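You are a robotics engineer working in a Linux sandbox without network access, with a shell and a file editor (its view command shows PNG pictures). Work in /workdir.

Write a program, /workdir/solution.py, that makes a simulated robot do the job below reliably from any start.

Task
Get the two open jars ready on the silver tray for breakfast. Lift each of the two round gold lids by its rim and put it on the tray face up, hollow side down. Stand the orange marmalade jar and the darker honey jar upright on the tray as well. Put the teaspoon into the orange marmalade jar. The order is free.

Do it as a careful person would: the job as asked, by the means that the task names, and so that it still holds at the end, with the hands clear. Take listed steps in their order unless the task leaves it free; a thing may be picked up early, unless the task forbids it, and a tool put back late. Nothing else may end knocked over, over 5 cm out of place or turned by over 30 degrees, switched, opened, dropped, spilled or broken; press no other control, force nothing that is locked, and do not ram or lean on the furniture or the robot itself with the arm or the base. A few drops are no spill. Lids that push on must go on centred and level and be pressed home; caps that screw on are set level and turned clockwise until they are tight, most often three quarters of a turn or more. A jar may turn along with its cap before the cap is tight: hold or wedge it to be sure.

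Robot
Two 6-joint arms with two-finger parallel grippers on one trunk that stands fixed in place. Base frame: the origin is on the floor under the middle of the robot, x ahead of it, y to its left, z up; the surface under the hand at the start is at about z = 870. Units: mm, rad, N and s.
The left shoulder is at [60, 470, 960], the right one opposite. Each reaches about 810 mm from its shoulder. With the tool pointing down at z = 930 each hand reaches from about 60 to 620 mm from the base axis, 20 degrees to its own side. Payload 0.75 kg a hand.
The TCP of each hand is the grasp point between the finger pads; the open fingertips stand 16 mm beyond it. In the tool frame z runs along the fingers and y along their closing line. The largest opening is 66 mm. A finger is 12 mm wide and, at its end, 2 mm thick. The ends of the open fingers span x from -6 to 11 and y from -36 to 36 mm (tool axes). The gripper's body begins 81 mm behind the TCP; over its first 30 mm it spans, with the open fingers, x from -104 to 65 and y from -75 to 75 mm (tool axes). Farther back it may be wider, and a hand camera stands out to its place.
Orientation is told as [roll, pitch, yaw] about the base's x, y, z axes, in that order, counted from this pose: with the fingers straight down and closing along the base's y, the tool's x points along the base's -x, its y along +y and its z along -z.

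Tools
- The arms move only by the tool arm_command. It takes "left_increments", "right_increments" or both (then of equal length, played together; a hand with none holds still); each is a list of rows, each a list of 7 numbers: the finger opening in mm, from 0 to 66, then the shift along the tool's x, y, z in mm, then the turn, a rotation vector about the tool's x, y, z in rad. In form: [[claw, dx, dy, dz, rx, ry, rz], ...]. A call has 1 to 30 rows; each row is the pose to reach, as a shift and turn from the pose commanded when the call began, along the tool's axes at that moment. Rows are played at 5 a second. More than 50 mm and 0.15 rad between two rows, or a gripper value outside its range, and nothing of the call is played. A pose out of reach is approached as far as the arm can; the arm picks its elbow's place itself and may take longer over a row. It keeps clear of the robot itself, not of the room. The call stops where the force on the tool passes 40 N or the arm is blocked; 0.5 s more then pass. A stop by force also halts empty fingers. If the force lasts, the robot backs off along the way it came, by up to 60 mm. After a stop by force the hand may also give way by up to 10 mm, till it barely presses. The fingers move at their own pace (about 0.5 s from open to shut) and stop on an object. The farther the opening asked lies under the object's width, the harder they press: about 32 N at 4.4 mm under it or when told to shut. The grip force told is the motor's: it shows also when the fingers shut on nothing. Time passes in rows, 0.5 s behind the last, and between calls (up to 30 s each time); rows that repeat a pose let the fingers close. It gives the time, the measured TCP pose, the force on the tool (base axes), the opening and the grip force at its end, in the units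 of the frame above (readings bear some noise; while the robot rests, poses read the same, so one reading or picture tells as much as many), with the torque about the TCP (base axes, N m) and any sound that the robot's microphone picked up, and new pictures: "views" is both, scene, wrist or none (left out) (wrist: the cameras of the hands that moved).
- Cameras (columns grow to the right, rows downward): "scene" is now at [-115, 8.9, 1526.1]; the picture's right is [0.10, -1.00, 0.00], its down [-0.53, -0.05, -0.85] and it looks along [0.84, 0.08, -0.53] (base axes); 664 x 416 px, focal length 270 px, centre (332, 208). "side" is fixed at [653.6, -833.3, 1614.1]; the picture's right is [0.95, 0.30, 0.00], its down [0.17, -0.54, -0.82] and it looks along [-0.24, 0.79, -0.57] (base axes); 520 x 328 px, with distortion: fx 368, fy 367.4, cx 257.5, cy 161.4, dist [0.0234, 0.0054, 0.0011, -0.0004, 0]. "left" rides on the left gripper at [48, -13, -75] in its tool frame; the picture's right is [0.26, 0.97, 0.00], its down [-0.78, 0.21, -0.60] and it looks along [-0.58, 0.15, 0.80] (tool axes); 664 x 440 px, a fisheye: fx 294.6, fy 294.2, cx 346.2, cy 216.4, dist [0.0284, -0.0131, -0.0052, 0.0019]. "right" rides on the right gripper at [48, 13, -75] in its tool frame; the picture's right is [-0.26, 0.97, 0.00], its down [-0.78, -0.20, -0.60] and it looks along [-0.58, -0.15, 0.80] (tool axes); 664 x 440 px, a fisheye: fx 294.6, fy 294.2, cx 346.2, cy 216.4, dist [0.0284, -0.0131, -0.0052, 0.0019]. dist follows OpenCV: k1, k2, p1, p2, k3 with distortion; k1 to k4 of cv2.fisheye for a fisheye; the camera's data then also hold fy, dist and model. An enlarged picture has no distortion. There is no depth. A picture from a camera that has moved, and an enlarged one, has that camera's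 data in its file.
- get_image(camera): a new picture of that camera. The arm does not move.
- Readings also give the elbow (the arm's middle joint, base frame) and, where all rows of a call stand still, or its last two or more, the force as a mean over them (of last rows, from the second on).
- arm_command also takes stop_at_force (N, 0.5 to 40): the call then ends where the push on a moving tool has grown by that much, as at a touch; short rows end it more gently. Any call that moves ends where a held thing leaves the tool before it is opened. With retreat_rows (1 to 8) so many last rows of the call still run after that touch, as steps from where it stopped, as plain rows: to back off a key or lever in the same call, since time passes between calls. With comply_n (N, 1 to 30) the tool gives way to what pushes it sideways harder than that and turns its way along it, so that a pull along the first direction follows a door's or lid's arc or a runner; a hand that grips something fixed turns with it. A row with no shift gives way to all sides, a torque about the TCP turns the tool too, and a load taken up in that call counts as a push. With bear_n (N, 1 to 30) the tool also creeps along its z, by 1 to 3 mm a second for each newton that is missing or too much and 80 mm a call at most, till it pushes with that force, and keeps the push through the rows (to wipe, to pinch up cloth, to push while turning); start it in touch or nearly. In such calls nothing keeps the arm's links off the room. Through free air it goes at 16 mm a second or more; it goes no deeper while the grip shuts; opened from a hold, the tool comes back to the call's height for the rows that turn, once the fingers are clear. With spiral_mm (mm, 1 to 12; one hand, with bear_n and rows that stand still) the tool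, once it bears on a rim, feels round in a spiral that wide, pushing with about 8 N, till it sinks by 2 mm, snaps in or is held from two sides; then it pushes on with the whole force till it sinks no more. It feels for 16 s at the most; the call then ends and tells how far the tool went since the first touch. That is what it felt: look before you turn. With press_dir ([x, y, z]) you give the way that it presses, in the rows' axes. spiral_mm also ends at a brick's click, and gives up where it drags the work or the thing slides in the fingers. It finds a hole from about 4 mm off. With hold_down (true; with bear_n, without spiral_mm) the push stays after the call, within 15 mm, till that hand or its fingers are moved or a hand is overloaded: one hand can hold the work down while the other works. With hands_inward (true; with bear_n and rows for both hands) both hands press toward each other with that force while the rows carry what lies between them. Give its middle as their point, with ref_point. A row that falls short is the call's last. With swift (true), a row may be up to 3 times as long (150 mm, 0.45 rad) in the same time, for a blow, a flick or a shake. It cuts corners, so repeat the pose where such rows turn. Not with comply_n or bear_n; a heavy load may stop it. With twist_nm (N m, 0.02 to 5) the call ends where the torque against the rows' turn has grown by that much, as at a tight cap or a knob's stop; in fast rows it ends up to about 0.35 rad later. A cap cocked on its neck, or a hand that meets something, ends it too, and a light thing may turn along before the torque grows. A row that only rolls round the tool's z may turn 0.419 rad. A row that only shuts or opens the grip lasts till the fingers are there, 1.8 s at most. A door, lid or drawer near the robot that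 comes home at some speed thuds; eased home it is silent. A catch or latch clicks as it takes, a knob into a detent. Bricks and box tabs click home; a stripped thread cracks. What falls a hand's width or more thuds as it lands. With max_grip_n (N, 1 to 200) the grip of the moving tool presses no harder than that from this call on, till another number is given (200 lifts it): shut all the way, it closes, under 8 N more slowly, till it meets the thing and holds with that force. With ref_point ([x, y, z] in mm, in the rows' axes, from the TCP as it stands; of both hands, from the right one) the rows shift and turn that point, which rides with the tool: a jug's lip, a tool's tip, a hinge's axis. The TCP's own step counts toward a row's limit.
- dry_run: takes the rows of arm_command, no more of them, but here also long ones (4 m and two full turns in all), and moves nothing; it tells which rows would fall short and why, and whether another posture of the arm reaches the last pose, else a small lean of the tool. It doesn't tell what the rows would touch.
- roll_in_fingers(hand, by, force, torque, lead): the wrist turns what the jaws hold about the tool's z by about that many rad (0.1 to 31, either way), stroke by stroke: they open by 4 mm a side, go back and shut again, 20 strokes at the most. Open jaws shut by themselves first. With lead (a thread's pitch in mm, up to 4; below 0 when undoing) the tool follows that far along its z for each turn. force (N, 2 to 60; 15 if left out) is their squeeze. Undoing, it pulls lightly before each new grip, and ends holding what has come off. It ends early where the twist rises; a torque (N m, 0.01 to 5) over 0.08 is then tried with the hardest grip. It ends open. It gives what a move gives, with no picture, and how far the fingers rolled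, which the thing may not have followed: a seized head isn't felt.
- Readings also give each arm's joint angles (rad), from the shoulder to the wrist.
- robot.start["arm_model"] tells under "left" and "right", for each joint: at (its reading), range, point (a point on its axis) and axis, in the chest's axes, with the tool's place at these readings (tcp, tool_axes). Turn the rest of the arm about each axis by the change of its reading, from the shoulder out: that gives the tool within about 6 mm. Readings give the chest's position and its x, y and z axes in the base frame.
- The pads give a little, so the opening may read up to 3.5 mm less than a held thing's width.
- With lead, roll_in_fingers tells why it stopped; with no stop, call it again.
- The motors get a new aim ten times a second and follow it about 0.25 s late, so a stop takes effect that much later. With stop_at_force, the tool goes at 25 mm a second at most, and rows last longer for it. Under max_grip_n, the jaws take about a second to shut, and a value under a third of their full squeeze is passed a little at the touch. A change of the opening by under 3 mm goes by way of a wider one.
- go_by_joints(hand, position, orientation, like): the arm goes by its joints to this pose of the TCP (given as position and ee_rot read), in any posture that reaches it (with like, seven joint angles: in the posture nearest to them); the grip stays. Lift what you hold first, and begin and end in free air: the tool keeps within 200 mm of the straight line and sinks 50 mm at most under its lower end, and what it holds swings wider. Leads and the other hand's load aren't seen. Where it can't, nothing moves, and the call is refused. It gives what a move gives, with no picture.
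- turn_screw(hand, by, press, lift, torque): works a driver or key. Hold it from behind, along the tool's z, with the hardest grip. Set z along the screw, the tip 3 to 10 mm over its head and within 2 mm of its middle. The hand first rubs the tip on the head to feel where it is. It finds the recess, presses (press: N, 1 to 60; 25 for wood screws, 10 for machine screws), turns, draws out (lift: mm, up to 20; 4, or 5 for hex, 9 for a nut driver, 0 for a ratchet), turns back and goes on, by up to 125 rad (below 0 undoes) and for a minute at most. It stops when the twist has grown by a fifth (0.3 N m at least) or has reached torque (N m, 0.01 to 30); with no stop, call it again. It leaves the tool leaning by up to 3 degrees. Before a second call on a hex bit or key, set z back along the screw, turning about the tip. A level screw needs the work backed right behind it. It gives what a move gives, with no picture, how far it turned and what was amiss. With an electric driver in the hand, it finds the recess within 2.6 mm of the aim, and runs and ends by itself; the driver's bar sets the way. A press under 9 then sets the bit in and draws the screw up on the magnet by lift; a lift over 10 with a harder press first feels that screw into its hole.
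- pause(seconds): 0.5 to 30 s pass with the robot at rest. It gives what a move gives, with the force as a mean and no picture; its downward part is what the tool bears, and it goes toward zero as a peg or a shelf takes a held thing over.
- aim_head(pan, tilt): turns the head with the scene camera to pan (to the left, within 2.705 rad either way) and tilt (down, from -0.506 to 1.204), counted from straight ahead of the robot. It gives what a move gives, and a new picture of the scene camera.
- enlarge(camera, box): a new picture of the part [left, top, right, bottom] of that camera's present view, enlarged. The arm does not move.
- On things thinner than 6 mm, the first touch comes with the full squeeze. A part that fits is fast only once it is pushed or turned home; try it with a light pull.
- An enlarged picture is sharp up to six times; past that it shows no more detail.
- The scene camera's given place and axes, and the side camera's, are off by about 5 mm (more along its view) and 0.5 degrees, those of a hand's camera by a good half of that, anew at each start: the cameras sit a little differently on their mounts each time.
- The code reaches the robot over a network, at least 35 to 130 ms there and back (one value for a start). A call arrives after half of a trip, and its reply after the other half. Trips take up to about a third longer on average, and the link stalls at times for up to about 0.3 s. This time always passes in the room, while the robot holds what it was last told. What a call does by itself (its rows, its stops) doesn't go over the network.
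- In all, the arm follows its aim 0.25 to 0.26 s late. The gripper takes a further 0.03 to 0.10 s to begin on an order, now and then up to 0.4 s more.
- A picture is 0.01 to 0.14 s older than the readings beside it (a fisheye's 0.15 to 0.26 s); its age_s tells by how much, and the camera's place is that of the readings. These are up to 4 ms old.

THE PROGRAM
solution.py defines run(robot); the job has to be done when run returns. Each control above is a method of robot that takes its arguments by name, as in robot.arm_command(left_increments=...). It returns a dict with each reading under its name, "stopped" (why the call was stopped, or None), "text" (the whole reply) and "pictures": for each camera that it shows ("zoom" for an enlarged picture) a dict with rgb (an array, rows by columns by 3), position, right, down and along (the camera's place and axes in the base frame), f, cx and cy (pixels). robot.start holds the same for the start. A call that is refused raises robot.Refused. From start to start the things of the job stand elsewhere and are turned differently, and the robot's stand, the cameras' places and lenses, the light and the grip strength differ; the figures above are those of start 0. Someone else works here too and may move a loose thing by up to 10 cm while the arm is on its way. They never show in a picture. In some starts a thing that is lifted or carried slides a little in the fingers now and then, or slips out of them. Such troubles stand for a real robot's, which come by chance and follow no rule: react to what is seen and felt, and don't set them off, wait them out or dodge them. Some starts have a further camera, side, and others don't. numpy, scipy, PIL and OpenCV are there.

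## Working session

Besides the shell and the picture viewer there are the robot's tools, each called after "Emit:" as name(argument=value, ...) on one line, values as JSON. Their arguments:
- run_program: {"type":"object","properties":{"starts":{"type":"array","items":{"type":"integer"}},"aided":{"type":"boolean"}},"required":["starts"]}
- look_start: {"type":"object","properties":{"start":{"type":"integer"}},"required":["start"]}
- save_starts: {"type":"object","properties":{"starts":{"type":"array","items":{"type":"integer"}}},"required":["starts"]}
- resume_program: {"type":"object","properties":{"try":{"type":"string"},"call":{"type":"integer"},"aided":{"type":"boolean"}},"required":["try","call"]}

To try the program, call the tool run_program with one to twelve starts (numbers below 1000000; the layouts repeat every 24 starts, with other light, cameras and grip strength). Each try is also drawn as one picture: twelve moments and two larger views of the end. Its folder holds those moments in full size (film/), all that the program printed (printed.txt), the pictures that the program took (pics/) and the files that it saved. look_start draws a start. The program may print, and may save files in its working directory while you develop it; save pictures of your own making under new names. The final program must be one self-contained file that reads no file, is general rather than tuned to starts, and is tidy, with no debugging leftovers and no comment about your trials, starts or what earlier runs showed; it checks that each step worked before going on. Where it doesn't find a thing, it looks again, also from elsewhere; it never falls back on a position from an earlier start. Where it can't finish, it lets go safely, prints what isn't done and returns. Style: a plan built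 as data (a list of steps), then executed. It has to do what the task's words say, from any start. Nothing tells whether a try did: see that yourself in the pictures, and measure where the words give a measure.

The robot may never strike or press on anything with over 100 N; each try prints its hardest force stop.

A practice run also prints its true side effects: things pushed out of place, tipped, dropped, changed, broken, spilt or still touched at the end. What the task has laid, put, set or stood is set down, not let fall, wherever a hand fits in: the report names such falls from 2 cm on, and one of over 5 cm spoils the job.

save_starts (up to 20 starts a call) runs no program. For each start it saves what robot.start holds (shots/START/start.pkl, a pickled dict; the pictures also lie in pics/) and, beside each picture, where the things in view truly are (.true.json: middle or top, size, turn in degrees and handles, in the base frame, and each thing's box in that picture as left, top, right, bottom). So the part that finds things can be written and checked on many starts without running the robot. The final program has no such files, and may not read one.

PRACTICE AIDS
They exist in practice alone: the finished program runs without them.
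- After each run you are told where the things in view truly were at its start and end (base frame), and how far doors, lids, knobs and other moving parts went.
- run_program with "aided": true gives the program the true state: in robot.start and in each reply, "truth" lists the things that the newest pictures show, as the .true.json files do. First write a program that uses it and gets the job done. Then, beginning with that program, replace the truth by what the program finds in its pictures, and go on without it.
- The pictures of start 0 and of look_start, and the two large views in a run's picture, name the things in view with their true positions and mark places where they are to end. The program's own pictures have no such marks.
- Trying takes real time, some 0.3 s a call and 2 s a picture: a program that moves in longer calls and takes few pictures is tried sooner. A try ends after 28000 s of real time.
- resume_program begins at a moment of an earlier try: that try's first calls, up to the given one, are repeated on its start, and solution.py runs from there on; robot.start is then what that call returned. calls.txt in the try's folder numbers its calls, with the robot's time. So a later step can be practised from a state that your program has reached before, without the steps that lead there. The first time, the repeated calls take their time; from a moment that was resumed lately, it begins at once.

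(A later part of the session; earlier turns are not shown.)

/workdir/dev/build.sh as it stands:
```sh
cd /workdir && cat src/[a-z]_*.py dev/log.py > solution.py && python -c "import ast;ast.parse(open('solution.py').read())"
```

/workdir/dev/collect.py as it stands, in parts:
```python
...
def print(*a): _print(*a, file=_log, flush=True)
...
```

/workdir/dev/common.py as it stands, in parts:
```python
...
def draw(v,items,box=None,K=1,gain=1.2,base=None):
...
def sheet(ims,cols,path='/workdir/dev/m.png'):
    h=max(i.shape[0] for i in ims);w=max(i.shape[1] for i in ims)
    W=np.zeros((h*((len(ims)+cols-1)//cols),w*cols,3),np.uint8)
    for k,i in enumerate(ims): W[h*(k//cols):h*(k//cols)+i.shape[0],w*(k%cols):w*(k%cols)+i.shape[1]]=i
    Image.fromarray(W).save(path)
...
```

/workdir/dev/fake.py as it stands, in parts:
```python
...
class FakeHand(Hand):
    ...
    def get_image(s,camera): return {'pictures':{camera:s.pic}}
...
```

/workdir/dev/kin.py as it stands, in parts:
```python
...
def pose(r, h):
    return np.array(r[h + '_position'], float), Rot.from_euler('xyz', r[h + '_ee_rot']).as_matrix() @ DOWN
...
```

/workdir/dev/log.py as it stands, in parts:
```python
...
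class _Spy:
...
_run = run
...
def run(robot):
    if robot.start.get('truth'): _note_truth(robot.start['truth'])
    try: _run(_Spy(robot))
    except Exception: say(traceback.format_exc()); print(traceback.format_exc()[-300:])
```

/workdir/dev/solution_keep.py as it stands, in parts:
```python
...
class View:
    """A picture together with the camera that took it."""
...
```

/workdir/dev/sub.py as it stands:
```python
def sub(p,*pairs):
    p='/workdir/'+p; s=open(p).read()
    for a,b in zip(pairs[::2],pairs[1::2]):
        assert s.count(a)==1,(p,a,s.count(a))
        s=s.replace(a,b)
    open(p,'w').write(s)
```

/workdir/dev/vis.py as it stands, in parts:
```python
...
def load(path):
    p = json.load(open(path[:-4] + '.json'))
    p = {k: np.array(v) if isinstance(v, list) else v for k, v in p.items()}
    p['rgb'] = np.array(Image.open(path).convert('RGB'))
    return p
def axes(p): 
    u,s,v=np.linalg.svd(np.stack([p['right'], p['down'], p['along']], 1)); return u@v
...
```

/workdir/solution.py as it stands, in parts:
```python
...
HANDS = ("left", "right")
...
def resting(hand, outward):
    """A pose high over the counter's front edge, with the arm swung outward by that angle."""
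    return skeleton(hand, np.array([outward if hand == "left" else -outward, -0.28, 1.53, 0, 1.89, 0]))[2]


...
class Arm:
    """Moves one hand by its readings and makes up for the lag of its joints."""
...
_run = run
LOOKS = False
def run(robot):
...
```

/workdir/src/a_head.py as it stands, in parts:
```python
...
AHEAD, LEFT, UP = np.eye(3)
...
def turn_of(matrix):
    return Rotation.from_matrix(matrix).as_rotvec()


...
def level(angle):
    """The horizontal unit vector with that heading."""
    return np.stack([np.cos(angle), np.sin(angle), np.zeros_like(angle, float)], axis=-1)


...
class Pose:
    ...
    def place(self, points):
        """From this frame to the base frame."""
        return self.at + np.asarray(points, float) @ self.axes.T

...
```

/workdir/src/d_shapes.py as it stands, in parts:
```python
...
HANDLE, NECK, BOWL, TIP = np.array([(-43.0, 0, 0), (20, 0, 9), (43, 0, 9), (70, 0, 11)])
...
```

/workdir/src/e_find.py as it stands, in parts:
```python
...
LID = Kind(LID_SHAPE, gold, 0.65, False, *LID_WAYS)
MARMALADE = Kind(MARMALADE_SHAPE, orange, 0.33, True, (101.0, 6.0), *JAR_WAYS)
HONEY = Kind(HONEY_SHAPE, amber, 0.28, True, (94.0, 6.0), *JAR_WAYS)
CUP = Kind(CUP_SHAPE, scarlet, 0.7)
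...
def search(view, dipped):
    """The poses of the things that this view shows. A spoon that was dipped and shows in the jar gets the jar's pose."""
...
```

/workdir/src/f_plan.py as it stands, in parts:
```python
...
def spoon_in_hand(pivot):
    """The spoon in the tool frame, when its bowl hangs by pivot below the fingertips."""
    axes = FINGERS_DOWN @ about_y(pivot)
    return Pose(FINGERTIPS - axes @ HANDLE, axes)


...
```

View /workdir/dev/m.png

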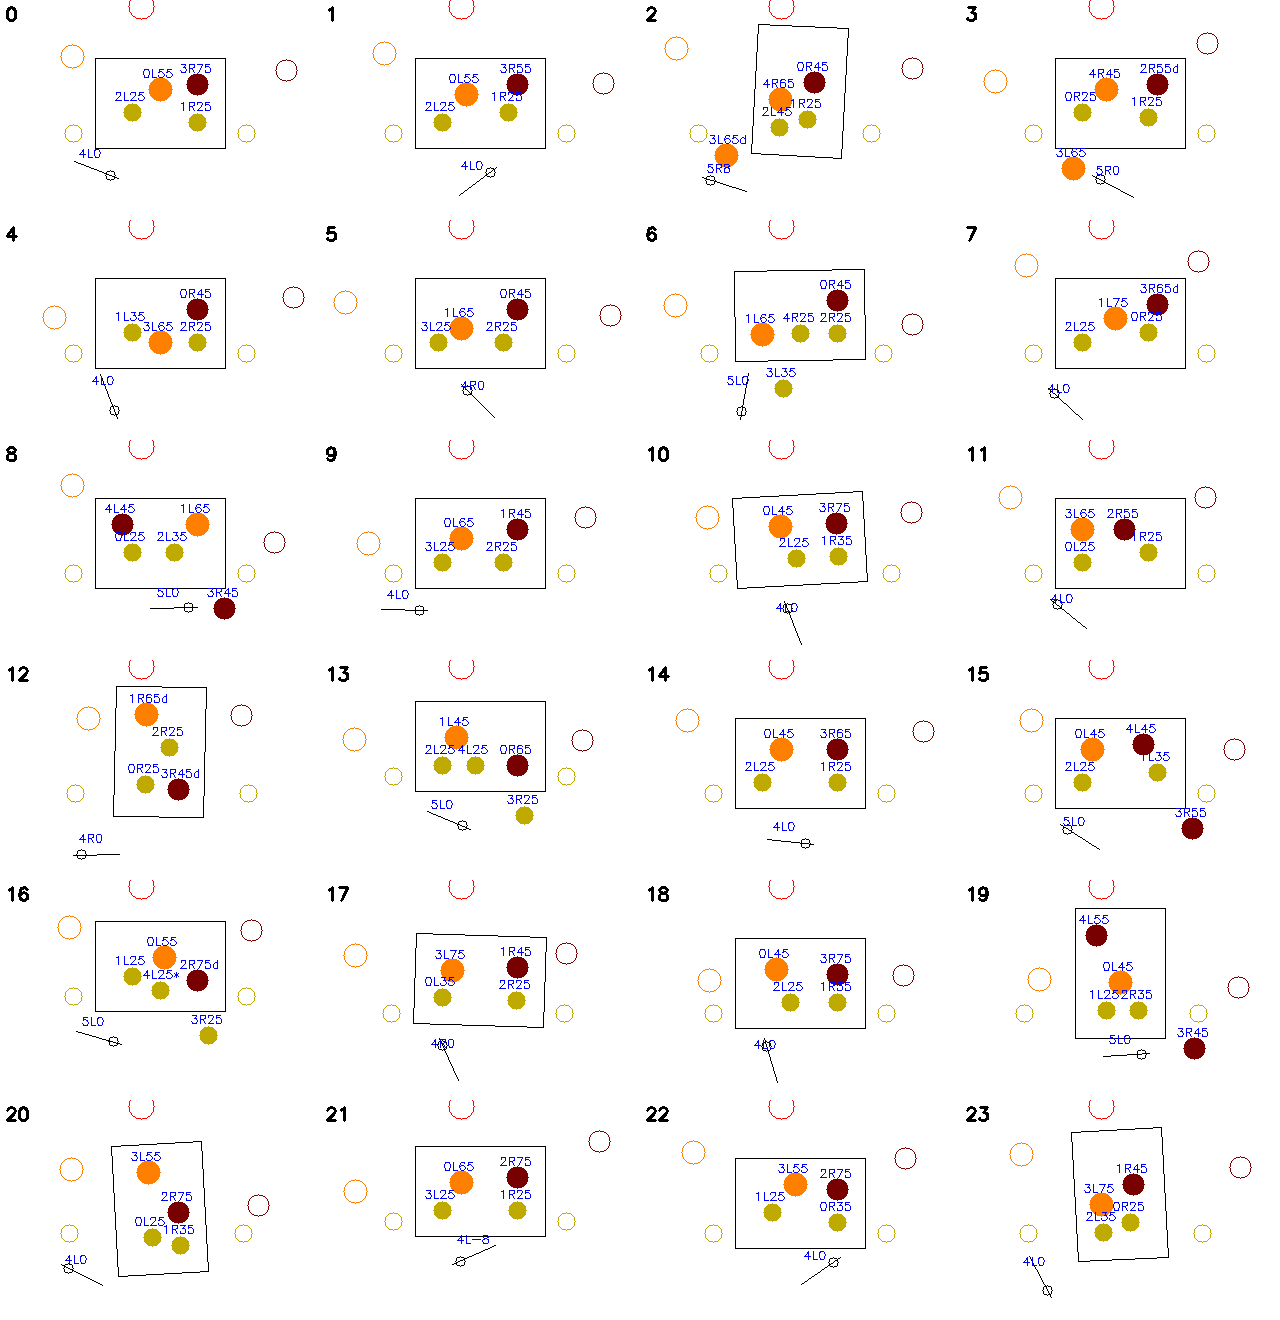

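```bash
cd /workdir; python - <<'E'
exec(open('dev/sub.py').read())
sub('src/e_find.py','(101.0, 6.0)','(99.0, 6.0)','(94.0, 6.0)','(92.0, 6.0)')
E
sh dev/build.sh; cat dev/sh2.py; grep -n -A16 "STEP teaspoon" runs/033_start23/log.txt | cut -c1-200 | tail -32; python dev/sh2.py 2 1.0 033:16:331,348 033:23:$(grep " pair" runs/033_start23/log.txt | awk '{print $1}' | tail -1) 033:22:207
```

```text
import sys,glob
from PIL import Image
cols=int(sys.argv[1]); K=float(sys.argv[2]); fs=[]
for a in sys.argv[3:]:
    r,s,calls=a.split(':')
    fs+=['/workdir/runs/%s_start%s/v%03d.jpg'%(r,s,int(c)) for c in calls.split(',')]
w,h=int(664*K),int(440*K)
W=Image.new('RGB',(w*cols,h*((len(fs)+cols-1)//cols)))
for k,f in enumerate(fs): W.paste(Image.open(f).resize((w,h),Image.LANCZOS),(w*(k%cols),h*(k//cols)))
W.save('/workdir/dev/m.png')
60:128   255 STEP teaspoon left 0 0.0 0.0 None
61-131   272  sight marmalade jar sup 0.79 vis 1.00 cov 0.85 at [573.1 -48.6 884.3] moved [19.6  5.8 14.3] tilt [-2.6 -4.8] mount 1.00 true [556.0, -55.0] foot [874.0, 977.0] tilt 0 yaw 57.0
62-133   274  sight marmalade jar sup 0.74 vis 1.00 cov 0.84 at [574.4 -47.5 883.7] moved [ 1.3  1.1 -0.6] tilt [-2.2 -5.1] mount 1.00 true [556.0, -55.0] foot [874.0, 977.0] tilt 0 yaw 57.0
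63-138   284  spoon 0.66 [332.5 104.  868. ] moved [-5. -6. -2.] yaw -155.2 true [338.0, 113.0] foot [870.0, 884.0] tilt 0 yaw -152.0
64-139   286 MOVED teaspoon [338.0, 113.0, 877.0] -> [337.0, 51.0, 877.0] yaw -152.0 -> -142.0 tilt 13
65-140   286  spoon 0.02 [330.5 105.  872. ] moved [-2.  1.  4.] yaw -147.4 true [337.0, 51.0] foot [867.0, 888.0] tilt 13 yaw -142.0
66-143   291   look spoon left true [337.0, 51.0] foot [867.0, 888.0] tilt 13 yaw -142.0
67-143   291 TROUBLE the left hand does not see the teaspoon where it was
68-149   302 scene mar [553. -54.][-3.  1.] hon [ 622. -164.][-2.  3.] cup [834. -57.] fir [ 501. -155.][0. 2.] tra [ 580. -120.][-6.  5.] tea [335.  50.][-2. -1.] sec [472. -64.][1. 1.] 0.98 /0.54/1.
69:149   302 STEP teaspoon left 0 0.0 0.0 None
70-152   319  sight marmalade jar sup 0.81 vis 1.00 cov 0.86 at [572.9 -48.6 884.2] moved [19.6  5.7 14.2] tilt [-2.5 -4.6] mount 1.00 true [556.0, -55.0] foot [874.0, 977.0] tilt 0 yaw 57.0
71-154   321  sight marmalade jar sup 0.76 vis 1.00 cov 0.85 at [574.1 -49.1 883.9] moved [ 1.2 -0.5 -0.3] tilt [-3.  -4.5] mount 1.00 true [556.0, -55.0] foot [874.0, 977.0] tilt 0 yaw 57.0
72-159   331  spoon 0.68 [331.  42. 872.] moved [-4. -8.  2.] yaw -145.2 true [337.0, 51.0] foot [867.0, 888.0] tilt 13 yaw -142.0
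73-161   333  spoon 0.71 [331.  44. 876.] moved [0. 2. 4.] yaw -145.2 true [337.0, 51.0] foot [867.0, 888.0] tilt 13 yaw -142.0
74-169   344   touch [ -2.3  -3.6  -7.8 -10.3 -15.  -17.8 -18.  -18.1]
75-171   347   spoon gripped err [ 1.   0.6 -3.5] deg [ 0.1 -0.7  0.1] w 7.2 F [-2.5 -0.3  0.3] q [-0.92, 0.59, 1.28, -0.0, 1.26, 1.61]
76-172   349   look spoon lifted true [338.0, 50.0] foot [896.0, 916.0] tilt 10 yaw -143.0
77-175   357   pair 0.72 tilt 76 [ 3.  1. 16.] true [585.0, -59.0] foot [1012.0, 1151.0] tilt 71 yaw 170.0
78-176   359   dip err [0.7 0.3 0.1] deg [0.  0.1 0.2] w 7.2 F [32.5  0.3  3.1] q [-0.78, 0.73, 0.82, -0.0, 0.27, 2.97]
79-176   359   look dip true [583.0, -53.0] foot [985.0, 1124.0] tilt 71 yaw 170.0
80-177   361   dip err [ 1.5 -0.  -0. ] deg [ 0.1  0.1 -0. ] w 7.2 F [29.  -0.9  0.7] q [-0.78, 0.71, 0.96, 0.0, 0.14, 2.97]
81-177   361   look dip true [575.0, -53.0] foot [951.0, 1090.0] tilt 71 yaw 169.0
82-178   364 MOVED orange marmalade jar [556.0, -55.0, 925.0] -> [564.0, -54.0, 925.0] yaw 57.0 -> 57.0 tilt 0
83-178   364   dip err [-0.3 -0.4  1.8] deg [-0.1  0.1 -0.1] w 7.2 F [ 1.1 -1.6  5.6] q [-0.78, 0.75, 1.11, 0.0, -0.05, 2.97]
84-178   364   look dip true [574.0, -50.0] foot [884.0, 1023.0] tilt 71 yaw 170.0
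85-183   373   look spoon left true [571.0, -52.0] foot [874.0, 1012.0] tilt 71 yaw 158.0
```

View /workdir/dev/m.png

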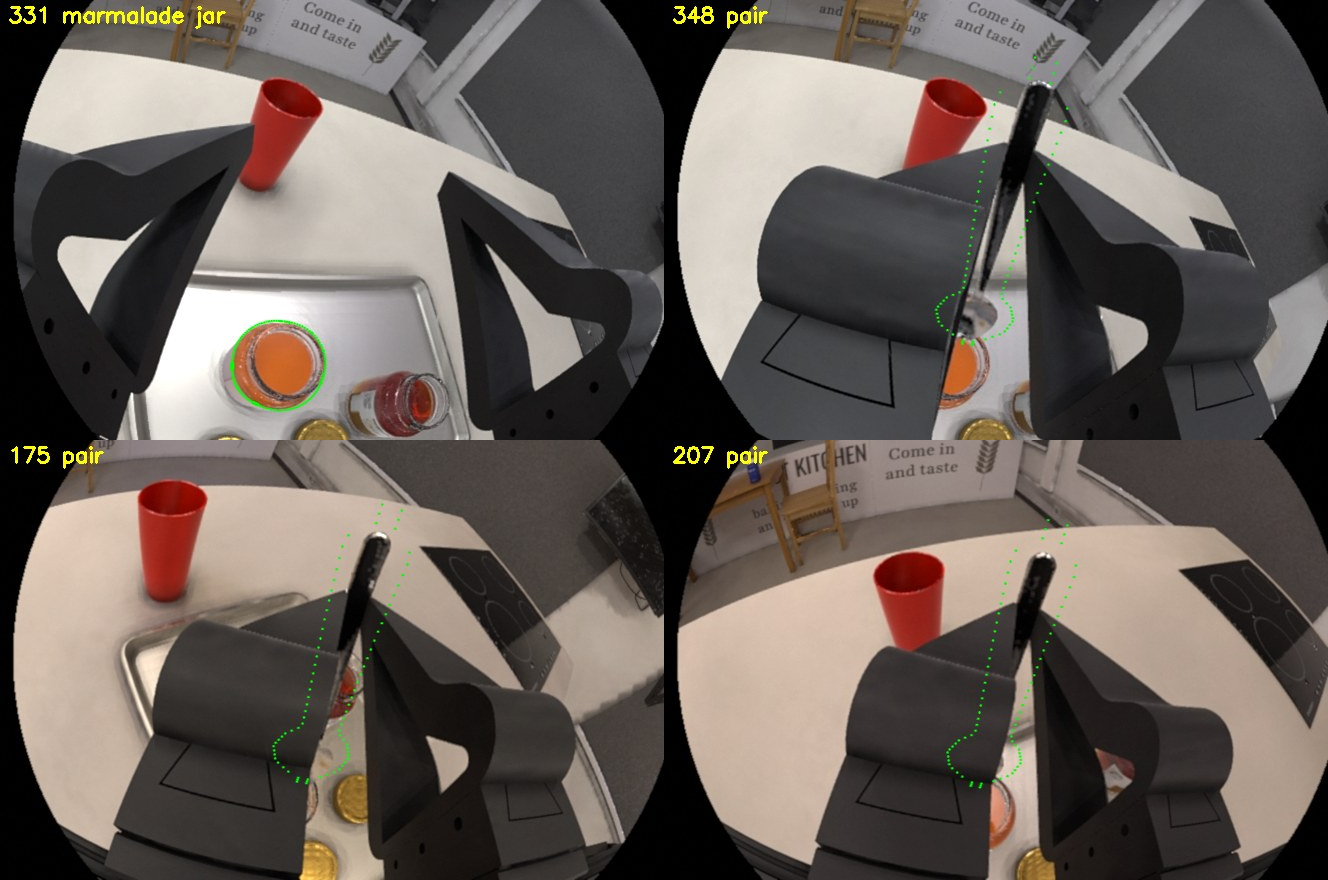

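```bash
cd /workdir; cat > dev/ev19.py <<'E'
exec(open('dev/common.py').read())
import re
ims=[]
for a in sys.argv[1:]:
    r,s=a.split(':'); d='/workdir/runs/%s_start%s/'%(r,s)
    for f in sorted(glob.glob(d+'p*.pkl'))[-1:]:
        P=pickle.load(open(f,'rb')); n=int(f[-7:-4])
        S=pickle.load(open([g for g in sorted(glob.glob(d+'s*.pkl')) if int(g[-7:-4])<n][-1],'rb'))
        def mk(rgb,pose):
            fo,mi,di=P['cam']; return View(dict(rgb=rgb,f=fo[0],fy=fo[1],cx=mi[0],cy=mi[1],model='fisheye',dist=di,right=AHEAD,down=LEFT,along=UP,position=UP),Pose(*pose))
        A,B=mk(P['a'],P['pa']),mk(P['b'],P['pb']); jar=Pose(*S['found']); tool=Pose(*P['tool'])
        print(a,'cam shift',B.pose.at-A.pose.at,np.degrees(turn_of(B.pose.axes@A.pose.axes.T)))
        ring=jar.place(26*level(np.arange(0,6.3,.2))+103*UP); axis=jar.place(np.outer([0,50,103,140],UP)); tip=tool.place(spoon_in_hand(0).place([TIP]))
        for V in (A,B): ims.append(draw(V,[(ring,(0,255,0)),(axis,(0,0,255)),(tip,(255,0,0))],(130,100,400,340),1.6))
sheet(ims,2)
E
python dev/ev19.py 033:16 033:23
```

```text
033:16 cam shift [1.  0.6 1.5] [-0.2 -0.1  0.2]
033:23 cam shift [ 0.2  0.5 -1.3] [-0.2 -0.   0.3]
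```

View /workdir/dev/m.png

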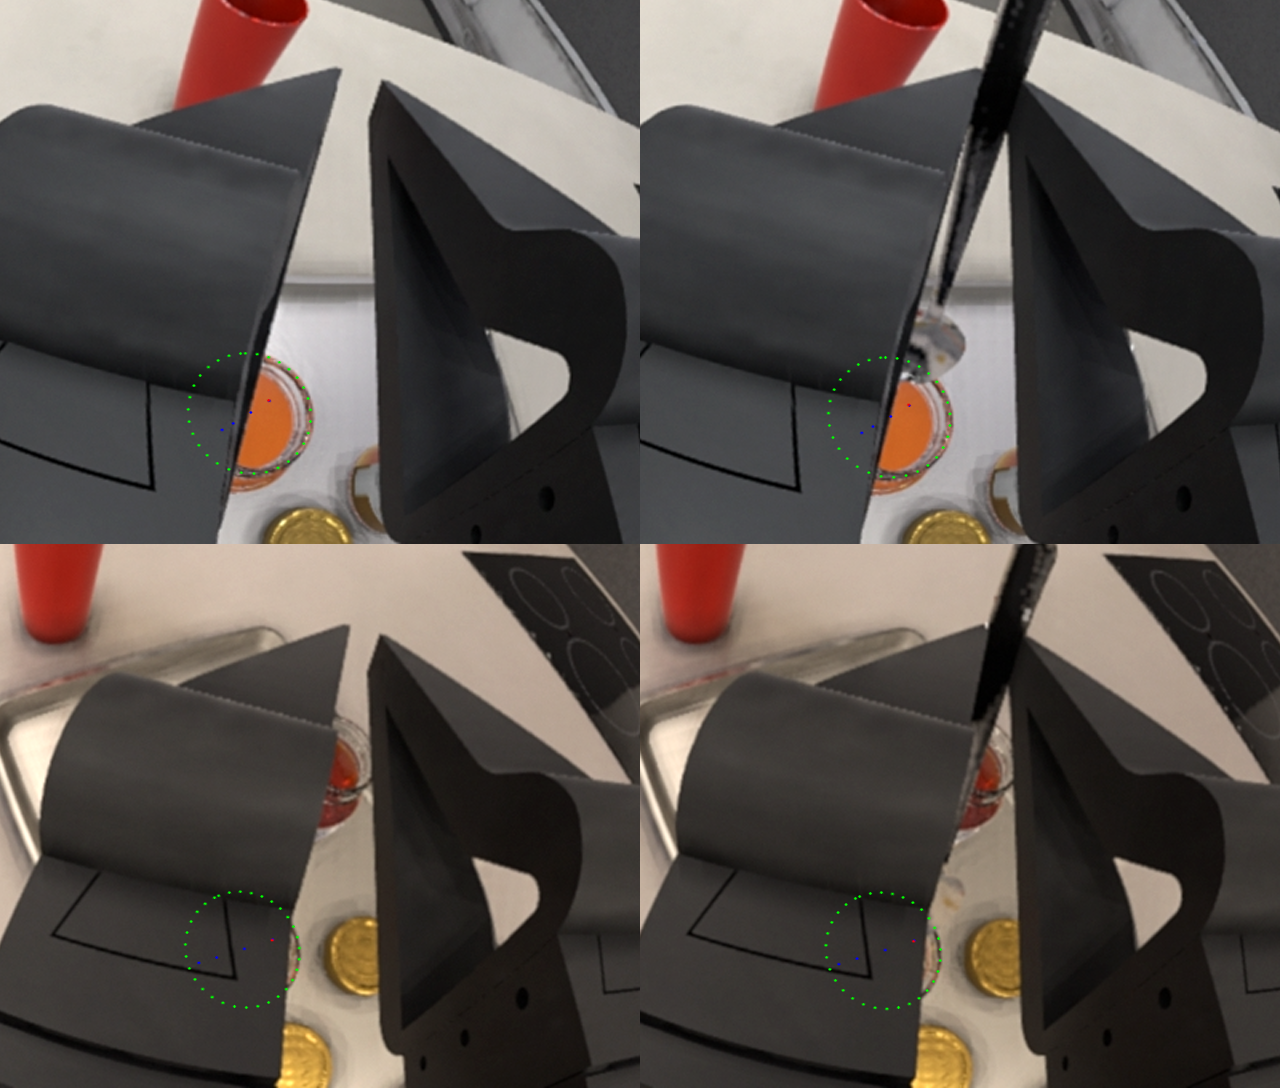

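```bash
cd /workdir; cat > dev/dips.py <<'E'
import sys,glob,re,numpy as np
np.set_printoptions(precision=0,suppress=True,sign=' ')
for r in sorted(sum((glob.glob('/workdir/runs/%s_start*'%a) for a in sys.argv[1:]),[]),key=lambda r:(r.split('/')[-1][:3],int(r.split('start')[1]))):
    L=open(r+'/log.txt').read().split('\n'); out=[]
    def tr(l):
        m=re.search(r'true \[(\S+), (\S+)\] foot \[(\S+), (\S+)\] tilt (\S+) yaw (\S+)',l); return np.array([float(x) for x in m.groups()]) if m else None
    indip=False
    for l in L:
        if 'STEP' in l: indip='teaspoon' in l; hand=l.split()[4]
        if not indip: continue
        if 'sight marm' in l and tr(l) is not None:
            jar=tr(l); tilt=re.search(r'tilt (\[.*?\])',l)[1]; b=np.arctan2(jar[1]-(470 if hand=='left' else -470),jar[0]-60); R=np.array([[np.cos(b),-np.sin(b)],[np.sin(b),np.cos(b)]])
        if ('pair' in l or 'look dip' in l) and tr(l) is not None:
            t=tr(l); d=np.array([np.cos(np.radians(t[5])),np.sin(np.radians(t[5]))])*np.cos(np.radians(t[4]))
            k=len(out) if 'pair' not in l else 0
            if 'pair' in l: out=[]; pair=re.search(r'pair (\S+) tilt (\S+)',l).groups()
            out.append((t[:2]+d*[70,70,43,20][k]-jar[:2])@R); lean=np.degrees(np.arcsin(d@R))
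        if 'dip err' in l: q=re.search(r'q (\[.*\])',l)[1]; q=eval(q); qs=(qs if len(out)>1 else [])+[q[4]]
    if out: print(r.split('/')[-1].ljust(12),hand[0],'tw%+d'%np.sign(q[5]),'r%d'%np.hypot(jar[0]-60,jar[1]-(470 if hand=='left' else -470)),'pair',*pair,'lean',lean,'jt',tilt.ljust(11),'offs',*out,'bend',qs)
E
python dev/dips.py 021 024 033
```

```text
Traceback (most recent call last):
  File "/workdir/dev/dips.py", line 16, in <module>
    if 'pair' in l: out=[]; pair=re.search(r'pair (\S+) tilt (\S+)',l).groups()
                                 ^^^^^^^^^^^^^^^^^^^^^^^^^^^^^^^^^^^^^^^^^^^^
AttributeError: 'NoneType' object has no attribute 'groups'
```

```bash
cd /workdir; sed -i "s/pair=re.search(r'pair (\\\\S+) tilt (\\\\S+)',l).groups()/pair=(re.findall(r'pair (\\\\S+) tilt (\\\\S+)',l) or [('-','-')])[0]/" dev/dips.py; python dev/dips.py 021 024 033
```

```text
021_start3   r tw-1 r603 pair - - lean [-5.  8.] jt [2.3 3.6]   offs [ 15. -10.] [ 11. -10.] [  5. -11.] [  2. -15.] bend [-0.08, -0.18, -0.4]
021_start4   l tw+1 r694 pair - - lean [-17.  -5.] jt [-3.   2.5] offs [ 5.  6.] [-3.  1.] [-2. -4.] [ 3. -7.] bend [0.16, 0.05, -0.14]
021_start5   r tw+1 r674 pair - - lean [-17.  -3.] jt [-3.3  2.4] offs [ 1. -2.] [-3. -2.] [-1. -4.] [  2. -14.] bend [0.12, 0.0, -0.19]
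021_start6   l tw+1 r683 pair - - lean [-10.  -8.] jt [-0.4 -0.4] offs [ 6.  5.] [ 1.  4.] [-1.  3.] [-1.  3.] bend [0.1, -0.01, -0.21]
021_start7   l tw-1 r727 pair - - lean [-12.   8.] jt [-1.2  0.6] offs [ 5. -1.] [-2. -0.] [-1. -0.] [-0.  1.] bend [0.28, 0.15, -0.05]
024_start9   l tw+1 r664 pair 1.18 74 lean [-10.  -8.] jt [ 1.3 -2. ] offs [ 10.   2.] [ 7.  5.] [ 4.  3.] [ 1.  4.] bend [0.06, -0.05, -0.25]
024_start10  l tw-1 r626 pair 1.16 74 lean [-7.  9.] jt [0.5 2.7]   offs [ 8. -4.] [ 4. -7.] [ 0. -5.] [-2. -6.] bend [-0.02, -0.14, -0.35]
024_start11  r tw+1 r666 pair 1.16 77 lean [ 0. -0.] jt [ 3.7 -0.6] offs [ 12.  10.] [ 1.  4.] [-2.  8.] [-5.  3.] bend [0.02, -0.09, -0.28]
024_start13  l tw+1 r639 pair 1.19 72 lean [-10.  -8.] jt [1.4 0.7]   offs [ 7.  4.] [ 4.  7.] [ 3.  5.] [-1.  1.] bend [0.02, -0.1, -0.3]
024_start14  l tw+1 r637 pair 1.19 74 lean [-10.  -9.] jt [ 0.2 -1. ] offs [ 9.  3.] [ 7.  5.] [ 2.  3.] [ 2.  3.] bend [-0.01, -0.12, -0.32]
024_start15  l tw-1 r566 pair 1.24 74 lean [-12.   7.] jt [-0.  -0.4] offs [ 8.  2.] [ 4.  2.] [ 3.  4.] [ 3.  8.] bend [-0.09, -0.21, -0.42]
033_start2   r tw-1 r619 pair 0.90 80 lean [-0. -1.] jt [5.5 1.3]   offs [ 12. -15.] [ 0. -9.] [-2. -8.] [-8. -3.] bend [-0.08, -0.2, -0.4]
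033_start12  r tw-1 r653 pair 1.37 71 lean [-14.   8.] jt [-2.7 -2.1] offs [ 4. -3.] [ 9.  0.] [ 6.  4.] [ 7.  9.] bend [0.06, -0.07, -0.26]
033_start16  l tw+1 r633 pair 1.25 76 lean [-4. -8.] jt [-3.   2.4] offs [ 11.  19.] [  1.  22.] [-1. 18.] [  1.  18.] bend [-0.01, -0.13, -0.31]
033_start17  r tw+1 r663 pair 1.28 76 lean [-8. -8.] jt [0.5 2.3]   offs [ 18.   8.] [ 8.  6.] [ 5.  7.] [ 5.  4.] bend [0.05, -0.07, -0.26]
033_start18  l tw-1 r602 pair 1.21 71 lean [-11.   6.] jt [ 0.7 -0.5] offs [ 4.  7.] [ 8.  4.] [ 5.  9.] [  2.  13.] bend [-0.06, -0.17, -0.38]
033_start19  l tw+1 r630 pair 1.31 71 lean [-13.  -8.] jt [-1.1  0.4] offs [ 2.  1.] [ 8.  4.] [ 5. -0.] [ 5. -2.] bend [-0.01, -0.12, -0.31]
033_start20  l tw-1 r671 pair 1.13 75 lean [-11.   8.] jt [-1.9 -2.3] offs [ 6. -6.] [ 5.  0.] [ 3.  1.] [ 4.  3.] bend [0.1, -0.01, -0.2]
033_start21  l tw+1 r666 pair 1.17 69 lean [-16.  -7.] jt [-0.7  2.1] offs [ 14.   4.] [ 6.  2.] [ 5. -0.] [ 3. -3.] bend [0.07, -0.06, -0.25]
033_start22  l tw-1 r637 pair 0.68 77 lean [-12.   5.] jt [-0.3 -0.5] offs [ 11.   3.] [ 2.  7.] [ 2.  9.] [  3.  14.] bend [0.03, -0.09, -0.29]
033_start23  l tw+1 r722 pair 0.72 76 lean [-15. -11.] jt [-3.  -4.5] offs [ 5.  5.] [-1.  7.] [ 0.  7.] [  4.  13.] bend [0.27, 0.14, -0.05]
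```

```bash
cd /workdir; sh dev/build.sh; sed -i 's/^LOOKS = False/LOOKS = True/' solution.py; grep -n "STEP teaspoon" runs/033_start{19,22,23}/log.txt; sed -n 144,150p runs/033_start23/calls.txt; grep -h MOVED runs/0{21,24,33}_*/log.txt | cut -c1-130 | awk '{print}' | head -40
```

```text
runs/033_start19/log.txt:60:135   259 STEP teaspoon left 0 0.0 0.0 None
runs/033_start22/log.txt:81:180   344 STEP teaspoon left 0 0.0 0.0 None
runs/033_start23/log.txt:60:128   255 STEP teaspoon left 0 0.0 0.0 None
runs/033_start23/log.txt:69:149   302 STEP teaspoon left 0 0.0 0.0 None
144 297.8 s arm_command
145 300.4 s arm_command
146 301.2 s go_by_joints
147 302.4 s aim_head
148 302.5 s enlarge
149 302.6 s enlarge
150 313.7 s arm_command
204   349 MOVED teaspoon [310.0, -279.0, 877.0] -> [313.0, -280.0, 878.0] yaw 61.0 -> 62.0 tilt 5
171   291 MOVED teaspoon [340.0, 93.0, 877.0] -> [341.0, 90.0, 877.0] yaw -159.0 -> -159.0 tilt 13
203   347 MOVED teaspoon [341.0, 90.0, 877.0] -> [342.0, 88.0, 877.0] yaw -159.0 -> -159.0 tilt 8
169   316 MOVED teaspoon [389.0, 226.0, 877.0] -> [390.0, 225.0, 877.0] yaw -112.0 -> -110.0 tilt 6
310   633 MOVED honey jar [558.0, 82.0, 922.0] -> [581.0, 89.0, 922.0] yaw -97.0 -> -123.0 tilt 0
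351   713 MOVED orange marmalade jar [639.0, 213.0, 925.0] -> [642.0, 218.0, 926.0] yaw -14.0 -> -14.0 tilt 0
151   288 MOVED teaspoon [332.0, -14.0, 877.0] -> [332.0, -13.0, 877.0] yaw 24.0 -> 24.0 tilt 5
176   318 MOVED teaspoon [328.0, 232.0, 877.0] -> [339.0, 142.0, 877.0] yaw 17.0 -> 11.0 tilt 13
146   288 MOVED orange marmalade jar [526.0, -84.0, 925.0] -> [545.0, -85.0, 925.0] yaw -149.0 -> -136.0 tilt 0
146   268 MOVED teaspoon [405.0, 68.0, 877.0] -> [404.0, 68.0, 877.0] yaw 115.0 -> 115.0 tilt 6
177   328 MOVED teaspoon [378.0, 45.0, 877.0] -> [379.0, 44.0, 877.0] yaw 142.0 -> 143.0 tilt 2
139   286 MOVED teaspoon [338.0, 113.0, 877.0] -> [337.0, 51.0, 877.0] yaw -152.0 -> -142.0 tilt 13
178   364 MOVED orange marmalade jar [556.0, -55.0, 925.0] -> [564.0, -54.0, 925.0] yaw 57.0 -> 57.0 tilt 0
```

Emit:
resume_program(try="033_start23", call=146, aided=true)

```text
start 23: the program ran to its end; ended at 301 s after 0 calls; force stops 0; side effects: none; picture: runs/036_start23/film.png
truly, at the start (base frame, mm): lid middle [470.0, 149.0, 877.0], turned 180.0 degrees; baking tray middle [586.0, -125.0, 879.0], turned 3.0 degrees; lid middle [470.0, -371.0, 877.0], turned 180.0 degrees; honey jar middle [667.0, -487.0, 918.0], turned -66.0 degrees; orange marmalade jar middle [706.0, 170.0, 921.0], turned 79.0 degrees; teaspoon middle [338.0, 113.0, 877.0], turned -152.0 degrees
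truly, at the end (base frame, mm): lid middle [471.0, -65.0, 881.0], turned 166.0 degrees; baking tray middle [586.0, -125.0, 879.0], turned 3.0 degrees; lid middle [501.0, -157.0, 881.0], turned -158.0 degrees; honey jar middle [624.0, -167.0, 922.0], turned -35.0 degrees; orange marmalade jar middle [556.0, -55.0, 925.0], turned 57.0 degrees; teaspoon middle [337.0, 51.0, 877.0], turned -142.0 degrees; hob power key middle [399.0, -875.0, 874.0], slid to -0.0 (shut 0.0, open 2.0)
truly, parts that move: hob power key slides from 0 (shut) to 2 (open) mm: -0 at the start, -0 to -0 on the way, -0 at the end; hob minus key slides from 0 (shut) to 2 (open) mm: -0 at the start, -0 to -0 on the way, -0 at the end; island upper wide drawer slides from 0 (shut) to 430 (open) mm: 0 at the start, 0 to 0 on the way, 0 at the end
__init__
    self.look(robot.start)
    ~~~~~~~~~^^^^^^^^^^^^^
  File "solution.py", line 1103, in look
    view = View((reply or self.robot.get_image(camera=self.hand))["pictures"][self.hand])
                ~~~~~~~~~~~~~~~~~~~~~~~~~~~~~~~~~~~~~~~~~~~~~~~~~~~~~~~~~~~~~^^^^^^^^^^^
KeyError: 'left'
```

```bash
cd /workdir; python - <<'E'
exec(open('dev/sub.py').read())
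sub('dev/log.py',"""    try: _run(_Spy(robot))
""","""    spy = _Spy(robot)
    if 'left' not in robot.start.get('pictures', {}):
        spy.start = {**robot.start, 'pictures': {h: robot.get_image(camera=h)['pictures'][h] for h in HANDS}}
        _init = Arm.__init__
        def init(self, *a):
            _init(self, *a); self.aim = resting(self.hand, 0.5)
        Arm.__init__ = init
    try: _run(spy)
""")
E
sh dev/build.sh; sed -i 's/^LOOKS = False/LOOKS = True/' solution.py; tail -15 solution.py
```

```text
    pickle.dump(dict(at=view.pose.at, axes=view.pose.axes, f=view.focal, c=view.middle, truth=dict(_STATE.get('all', {}))), open('h%03d.pkl' % _STATE['calls'], 'wb'))
    return view
_run = run
LOOKS = True
def run(robot):
    if robot.start.get('truth'): _note_truth(robot.start['truth'])
    spy = _Spy(robot)
    if 'left' not in robot.start.get('pictures', {}):
        spy.start = {**robot.start, 'pictures': {h: robot.get_image(camera=h)['pictures'][h] for h in HANDS}}
        _init = Arm.__init__
        def init(self, *a):
            _init(self, *a); self.aim = resting(self.hand, 0.5)
        Arm.__init__ = init
    try: _run(spy)
    except Exception: say(traceback.format_exc()); print(traceback.format_exc()[-300:])
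```

Emit:
resume_program(try="033_start23", call=146, aided=true)

```text
start 23: the program ran to its end; ended at 386 s after 48 calls; force stops 0; side effects: none; picture: runs/037_start23/film.png
truly, at the start (base frame, mm): lid middle [470.0, 149.0, 877.0], turned 180.0 degrees; baking tray middle [586.0, -125.0, 879.0], turned 3.0 degrees; lid middle [470.0, -371.0, 877.0], turned 180.0 degrees; honey jar middle [667.0, -487.0, 918.0], turned -66.0 degrees; orange marmalade jar middle [706.0, 170.0, 921.0], turned 79.0 degrees; teaspoon middle [338.0, 113.0, 877.0], turned -152.0 degrees
truly, at the end (base frame, mm): lid middle [471.0, -65.0, 881.0], turned 166.0 degrees; baking tray middle [586.0, -125.0, 879.0], turned 3.0 degrees; lid middle [501.0, -157.0, 881.0], turned -158.0 degrees; honey jar middle [624.0, -167.0, 922.0], turned -35.0 degrees; orange marmalade jar middle [565.0, -56.0, 925.0], turned 58.0 degrees; teaspoon middle [571.0, -57.0, 943.0], turned 167.0 degrees; hob power key middle [399.0, -875.0, 874.0], slid to -0.0 (shut 0.0, open 2.0)
truly, parts that move: hob power key slides from 0 (shut) to 2 (open) mm: -0 at the start, -0 to -0 on the way, -0 at the end; island upper wide drawer slides from 0 (shut) to 430 (open) mm: 0 at the start, 0 to 0 on the way, 0 at the end
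Lids and jars are on the tray, the teaspoon is in the marmalade.
```

```bash
cd /workdir; cut -c1-210 runs/037_start23/log.txt; ls runs/037_start23/v*; python dev/sh2.py 2 1.0 037:23:$(ls runs/037_start23/v* | sed 's/.*v0*\([0-9]*\).jpg/\1/' | tail -6 | paste -sd,)
```

```text
  3   303 scene fir [472. -64.][1. 1.] mar [553. -54.][-3.  1.] tea [335.  48.][-2. -3.] cup [834. -56.] tra [ 580. -120.][-6.  5.] hon [ 621. -164.][-3.  3.] sec [ 501. -155.][0. 2.] 0.98 /0.54/1.0 0.81 /0.78/
  3   303 STEP teaspoon left 0 0.0 0.0 None
  6   319  sight marmalade jar sup 0.80 vis 1.00 cov 0.87 at [573.4 -47.8 884.9] moved [19.9  6.5 14.9] tilt [-2.8 -4.9] mount 1.00 true [556.0, -55.0] foot [874.0, 977.0] tilt 0 yaw 57.0
  8   321  sight marmalade jar sup 0.80 vis 1.00 cov 0.85 at [574.3 -48.1 884.7] moved [ 0.9 -0.3 -0.2] tilt [-3.1 -4.7] mount 1.00 true [556.0, -55.0] foot [874.0, 977.0] tilt 0 yaw 57.0
 13   331  spoon 0.67 [331.  42. 870.] moved [-4. -6.  0.] yaw -145.2 true [337.0, 51.0] foot [867.0, 888.0] tilt 13 yaw -142.0
 15   333  spoon 0.72 [330.  43. 874.] moved [-1.  1.  4.] yaw -145.2 true [337.0, 51.0] foot [867.0, 888.0] tilt 13 yaw -142.0
 22   343   touch [  3.   -4.9  -8.  -10.8 -14.  -16.  -16.1]
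 24   345   spoon gripped err [ 2.6  0.7 -0.4] deg [ 0.1 -0.9  0. ] w 7.1 F [ 0.4 -0.3 -0.2] q [-0.93, 0.59, 1.27, -0.0, 1.26, 1.61]
 26   347   look spoon lifted true [339.0, 49.0] foot [897.0, 917.0] tilt 10 yaw -142.0
 29   356   pair 0.69 tilt 75 [ 6.  -0.  15.9] true [586.0, -61.0] foot [1016.0, 1156.0] tilt 72 yaw 172.0
 30   358   dip err [0.9 0.5 1. ] deg [-0.  -0.1  0. ] w 7.2 F [31.7 -0.9  3.7] q [-0.78, 0.75, 0.78, -0.0, 0.28, 2.97]
 31   358   look dip true [587.0, -58.0] foot [983.0, 1123.0] tilt 71 yaw 172.0
 32   360   dip err [0.7 0.2 0. ] deg [0.1 0.  0.2] w 7.2 F [29.3  1.   1.2] q [-0.78, 0.72, 0.96, -0.0, 0.14, 2.97]
 33   360   look dip true [578.0, -57.0] foot [949.0, 1088.0] tilt 71 yaw 171.0
 34   363 MOVED orange marmalade jar [556.0, -55.0, 925.0] -> [562.0, -55.0, 926.0] yaw 57.0 -> 58.0 tilt 2
 34   363   dip err [ 0.7 -3.1  2.1] deg [ 0.2 -0.2 -0.3] w 7.3 F [ 3.5 -1.2  5.7] q [-0.79, 0.77, 1.1, -0.0, -0.05, 2.97]
 35   363   look dip true [574.0, -56.0] foot [883.0, 1022.0] tilt 70 yaw 171.0
 40   372   look spoon left true [571.0, -57.0] foot [874.0, 1013.0] tilt 71 yaw 167.0
 46   386 scene fir [472. -64.][1. 1.] mar [561. -54.][-4.  2.] tea [561. -54.][-10.   3.] cup [834. -57.] tra [ 580. -120.][-6.  5.] hon [ 622. -164.][-2.  3.] sec [ 501. -155.][0. 2.] 0.98 /0.54/1.0 0.81 /0.8
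runs/037_start23/v006.jpg
runs/037_start23/v008.jpg
runs/037_start23/v013.jpg
runs/037_start23/v015.jpg
runs/037_start23/v026.jpg
runs/037_start23/v029.jpg
runs/037_start23/v031.jpg
runs/037_start23/v033.jpg
runs/037_start23/v035.jpg
runs/037_start23/v040.jpg
```

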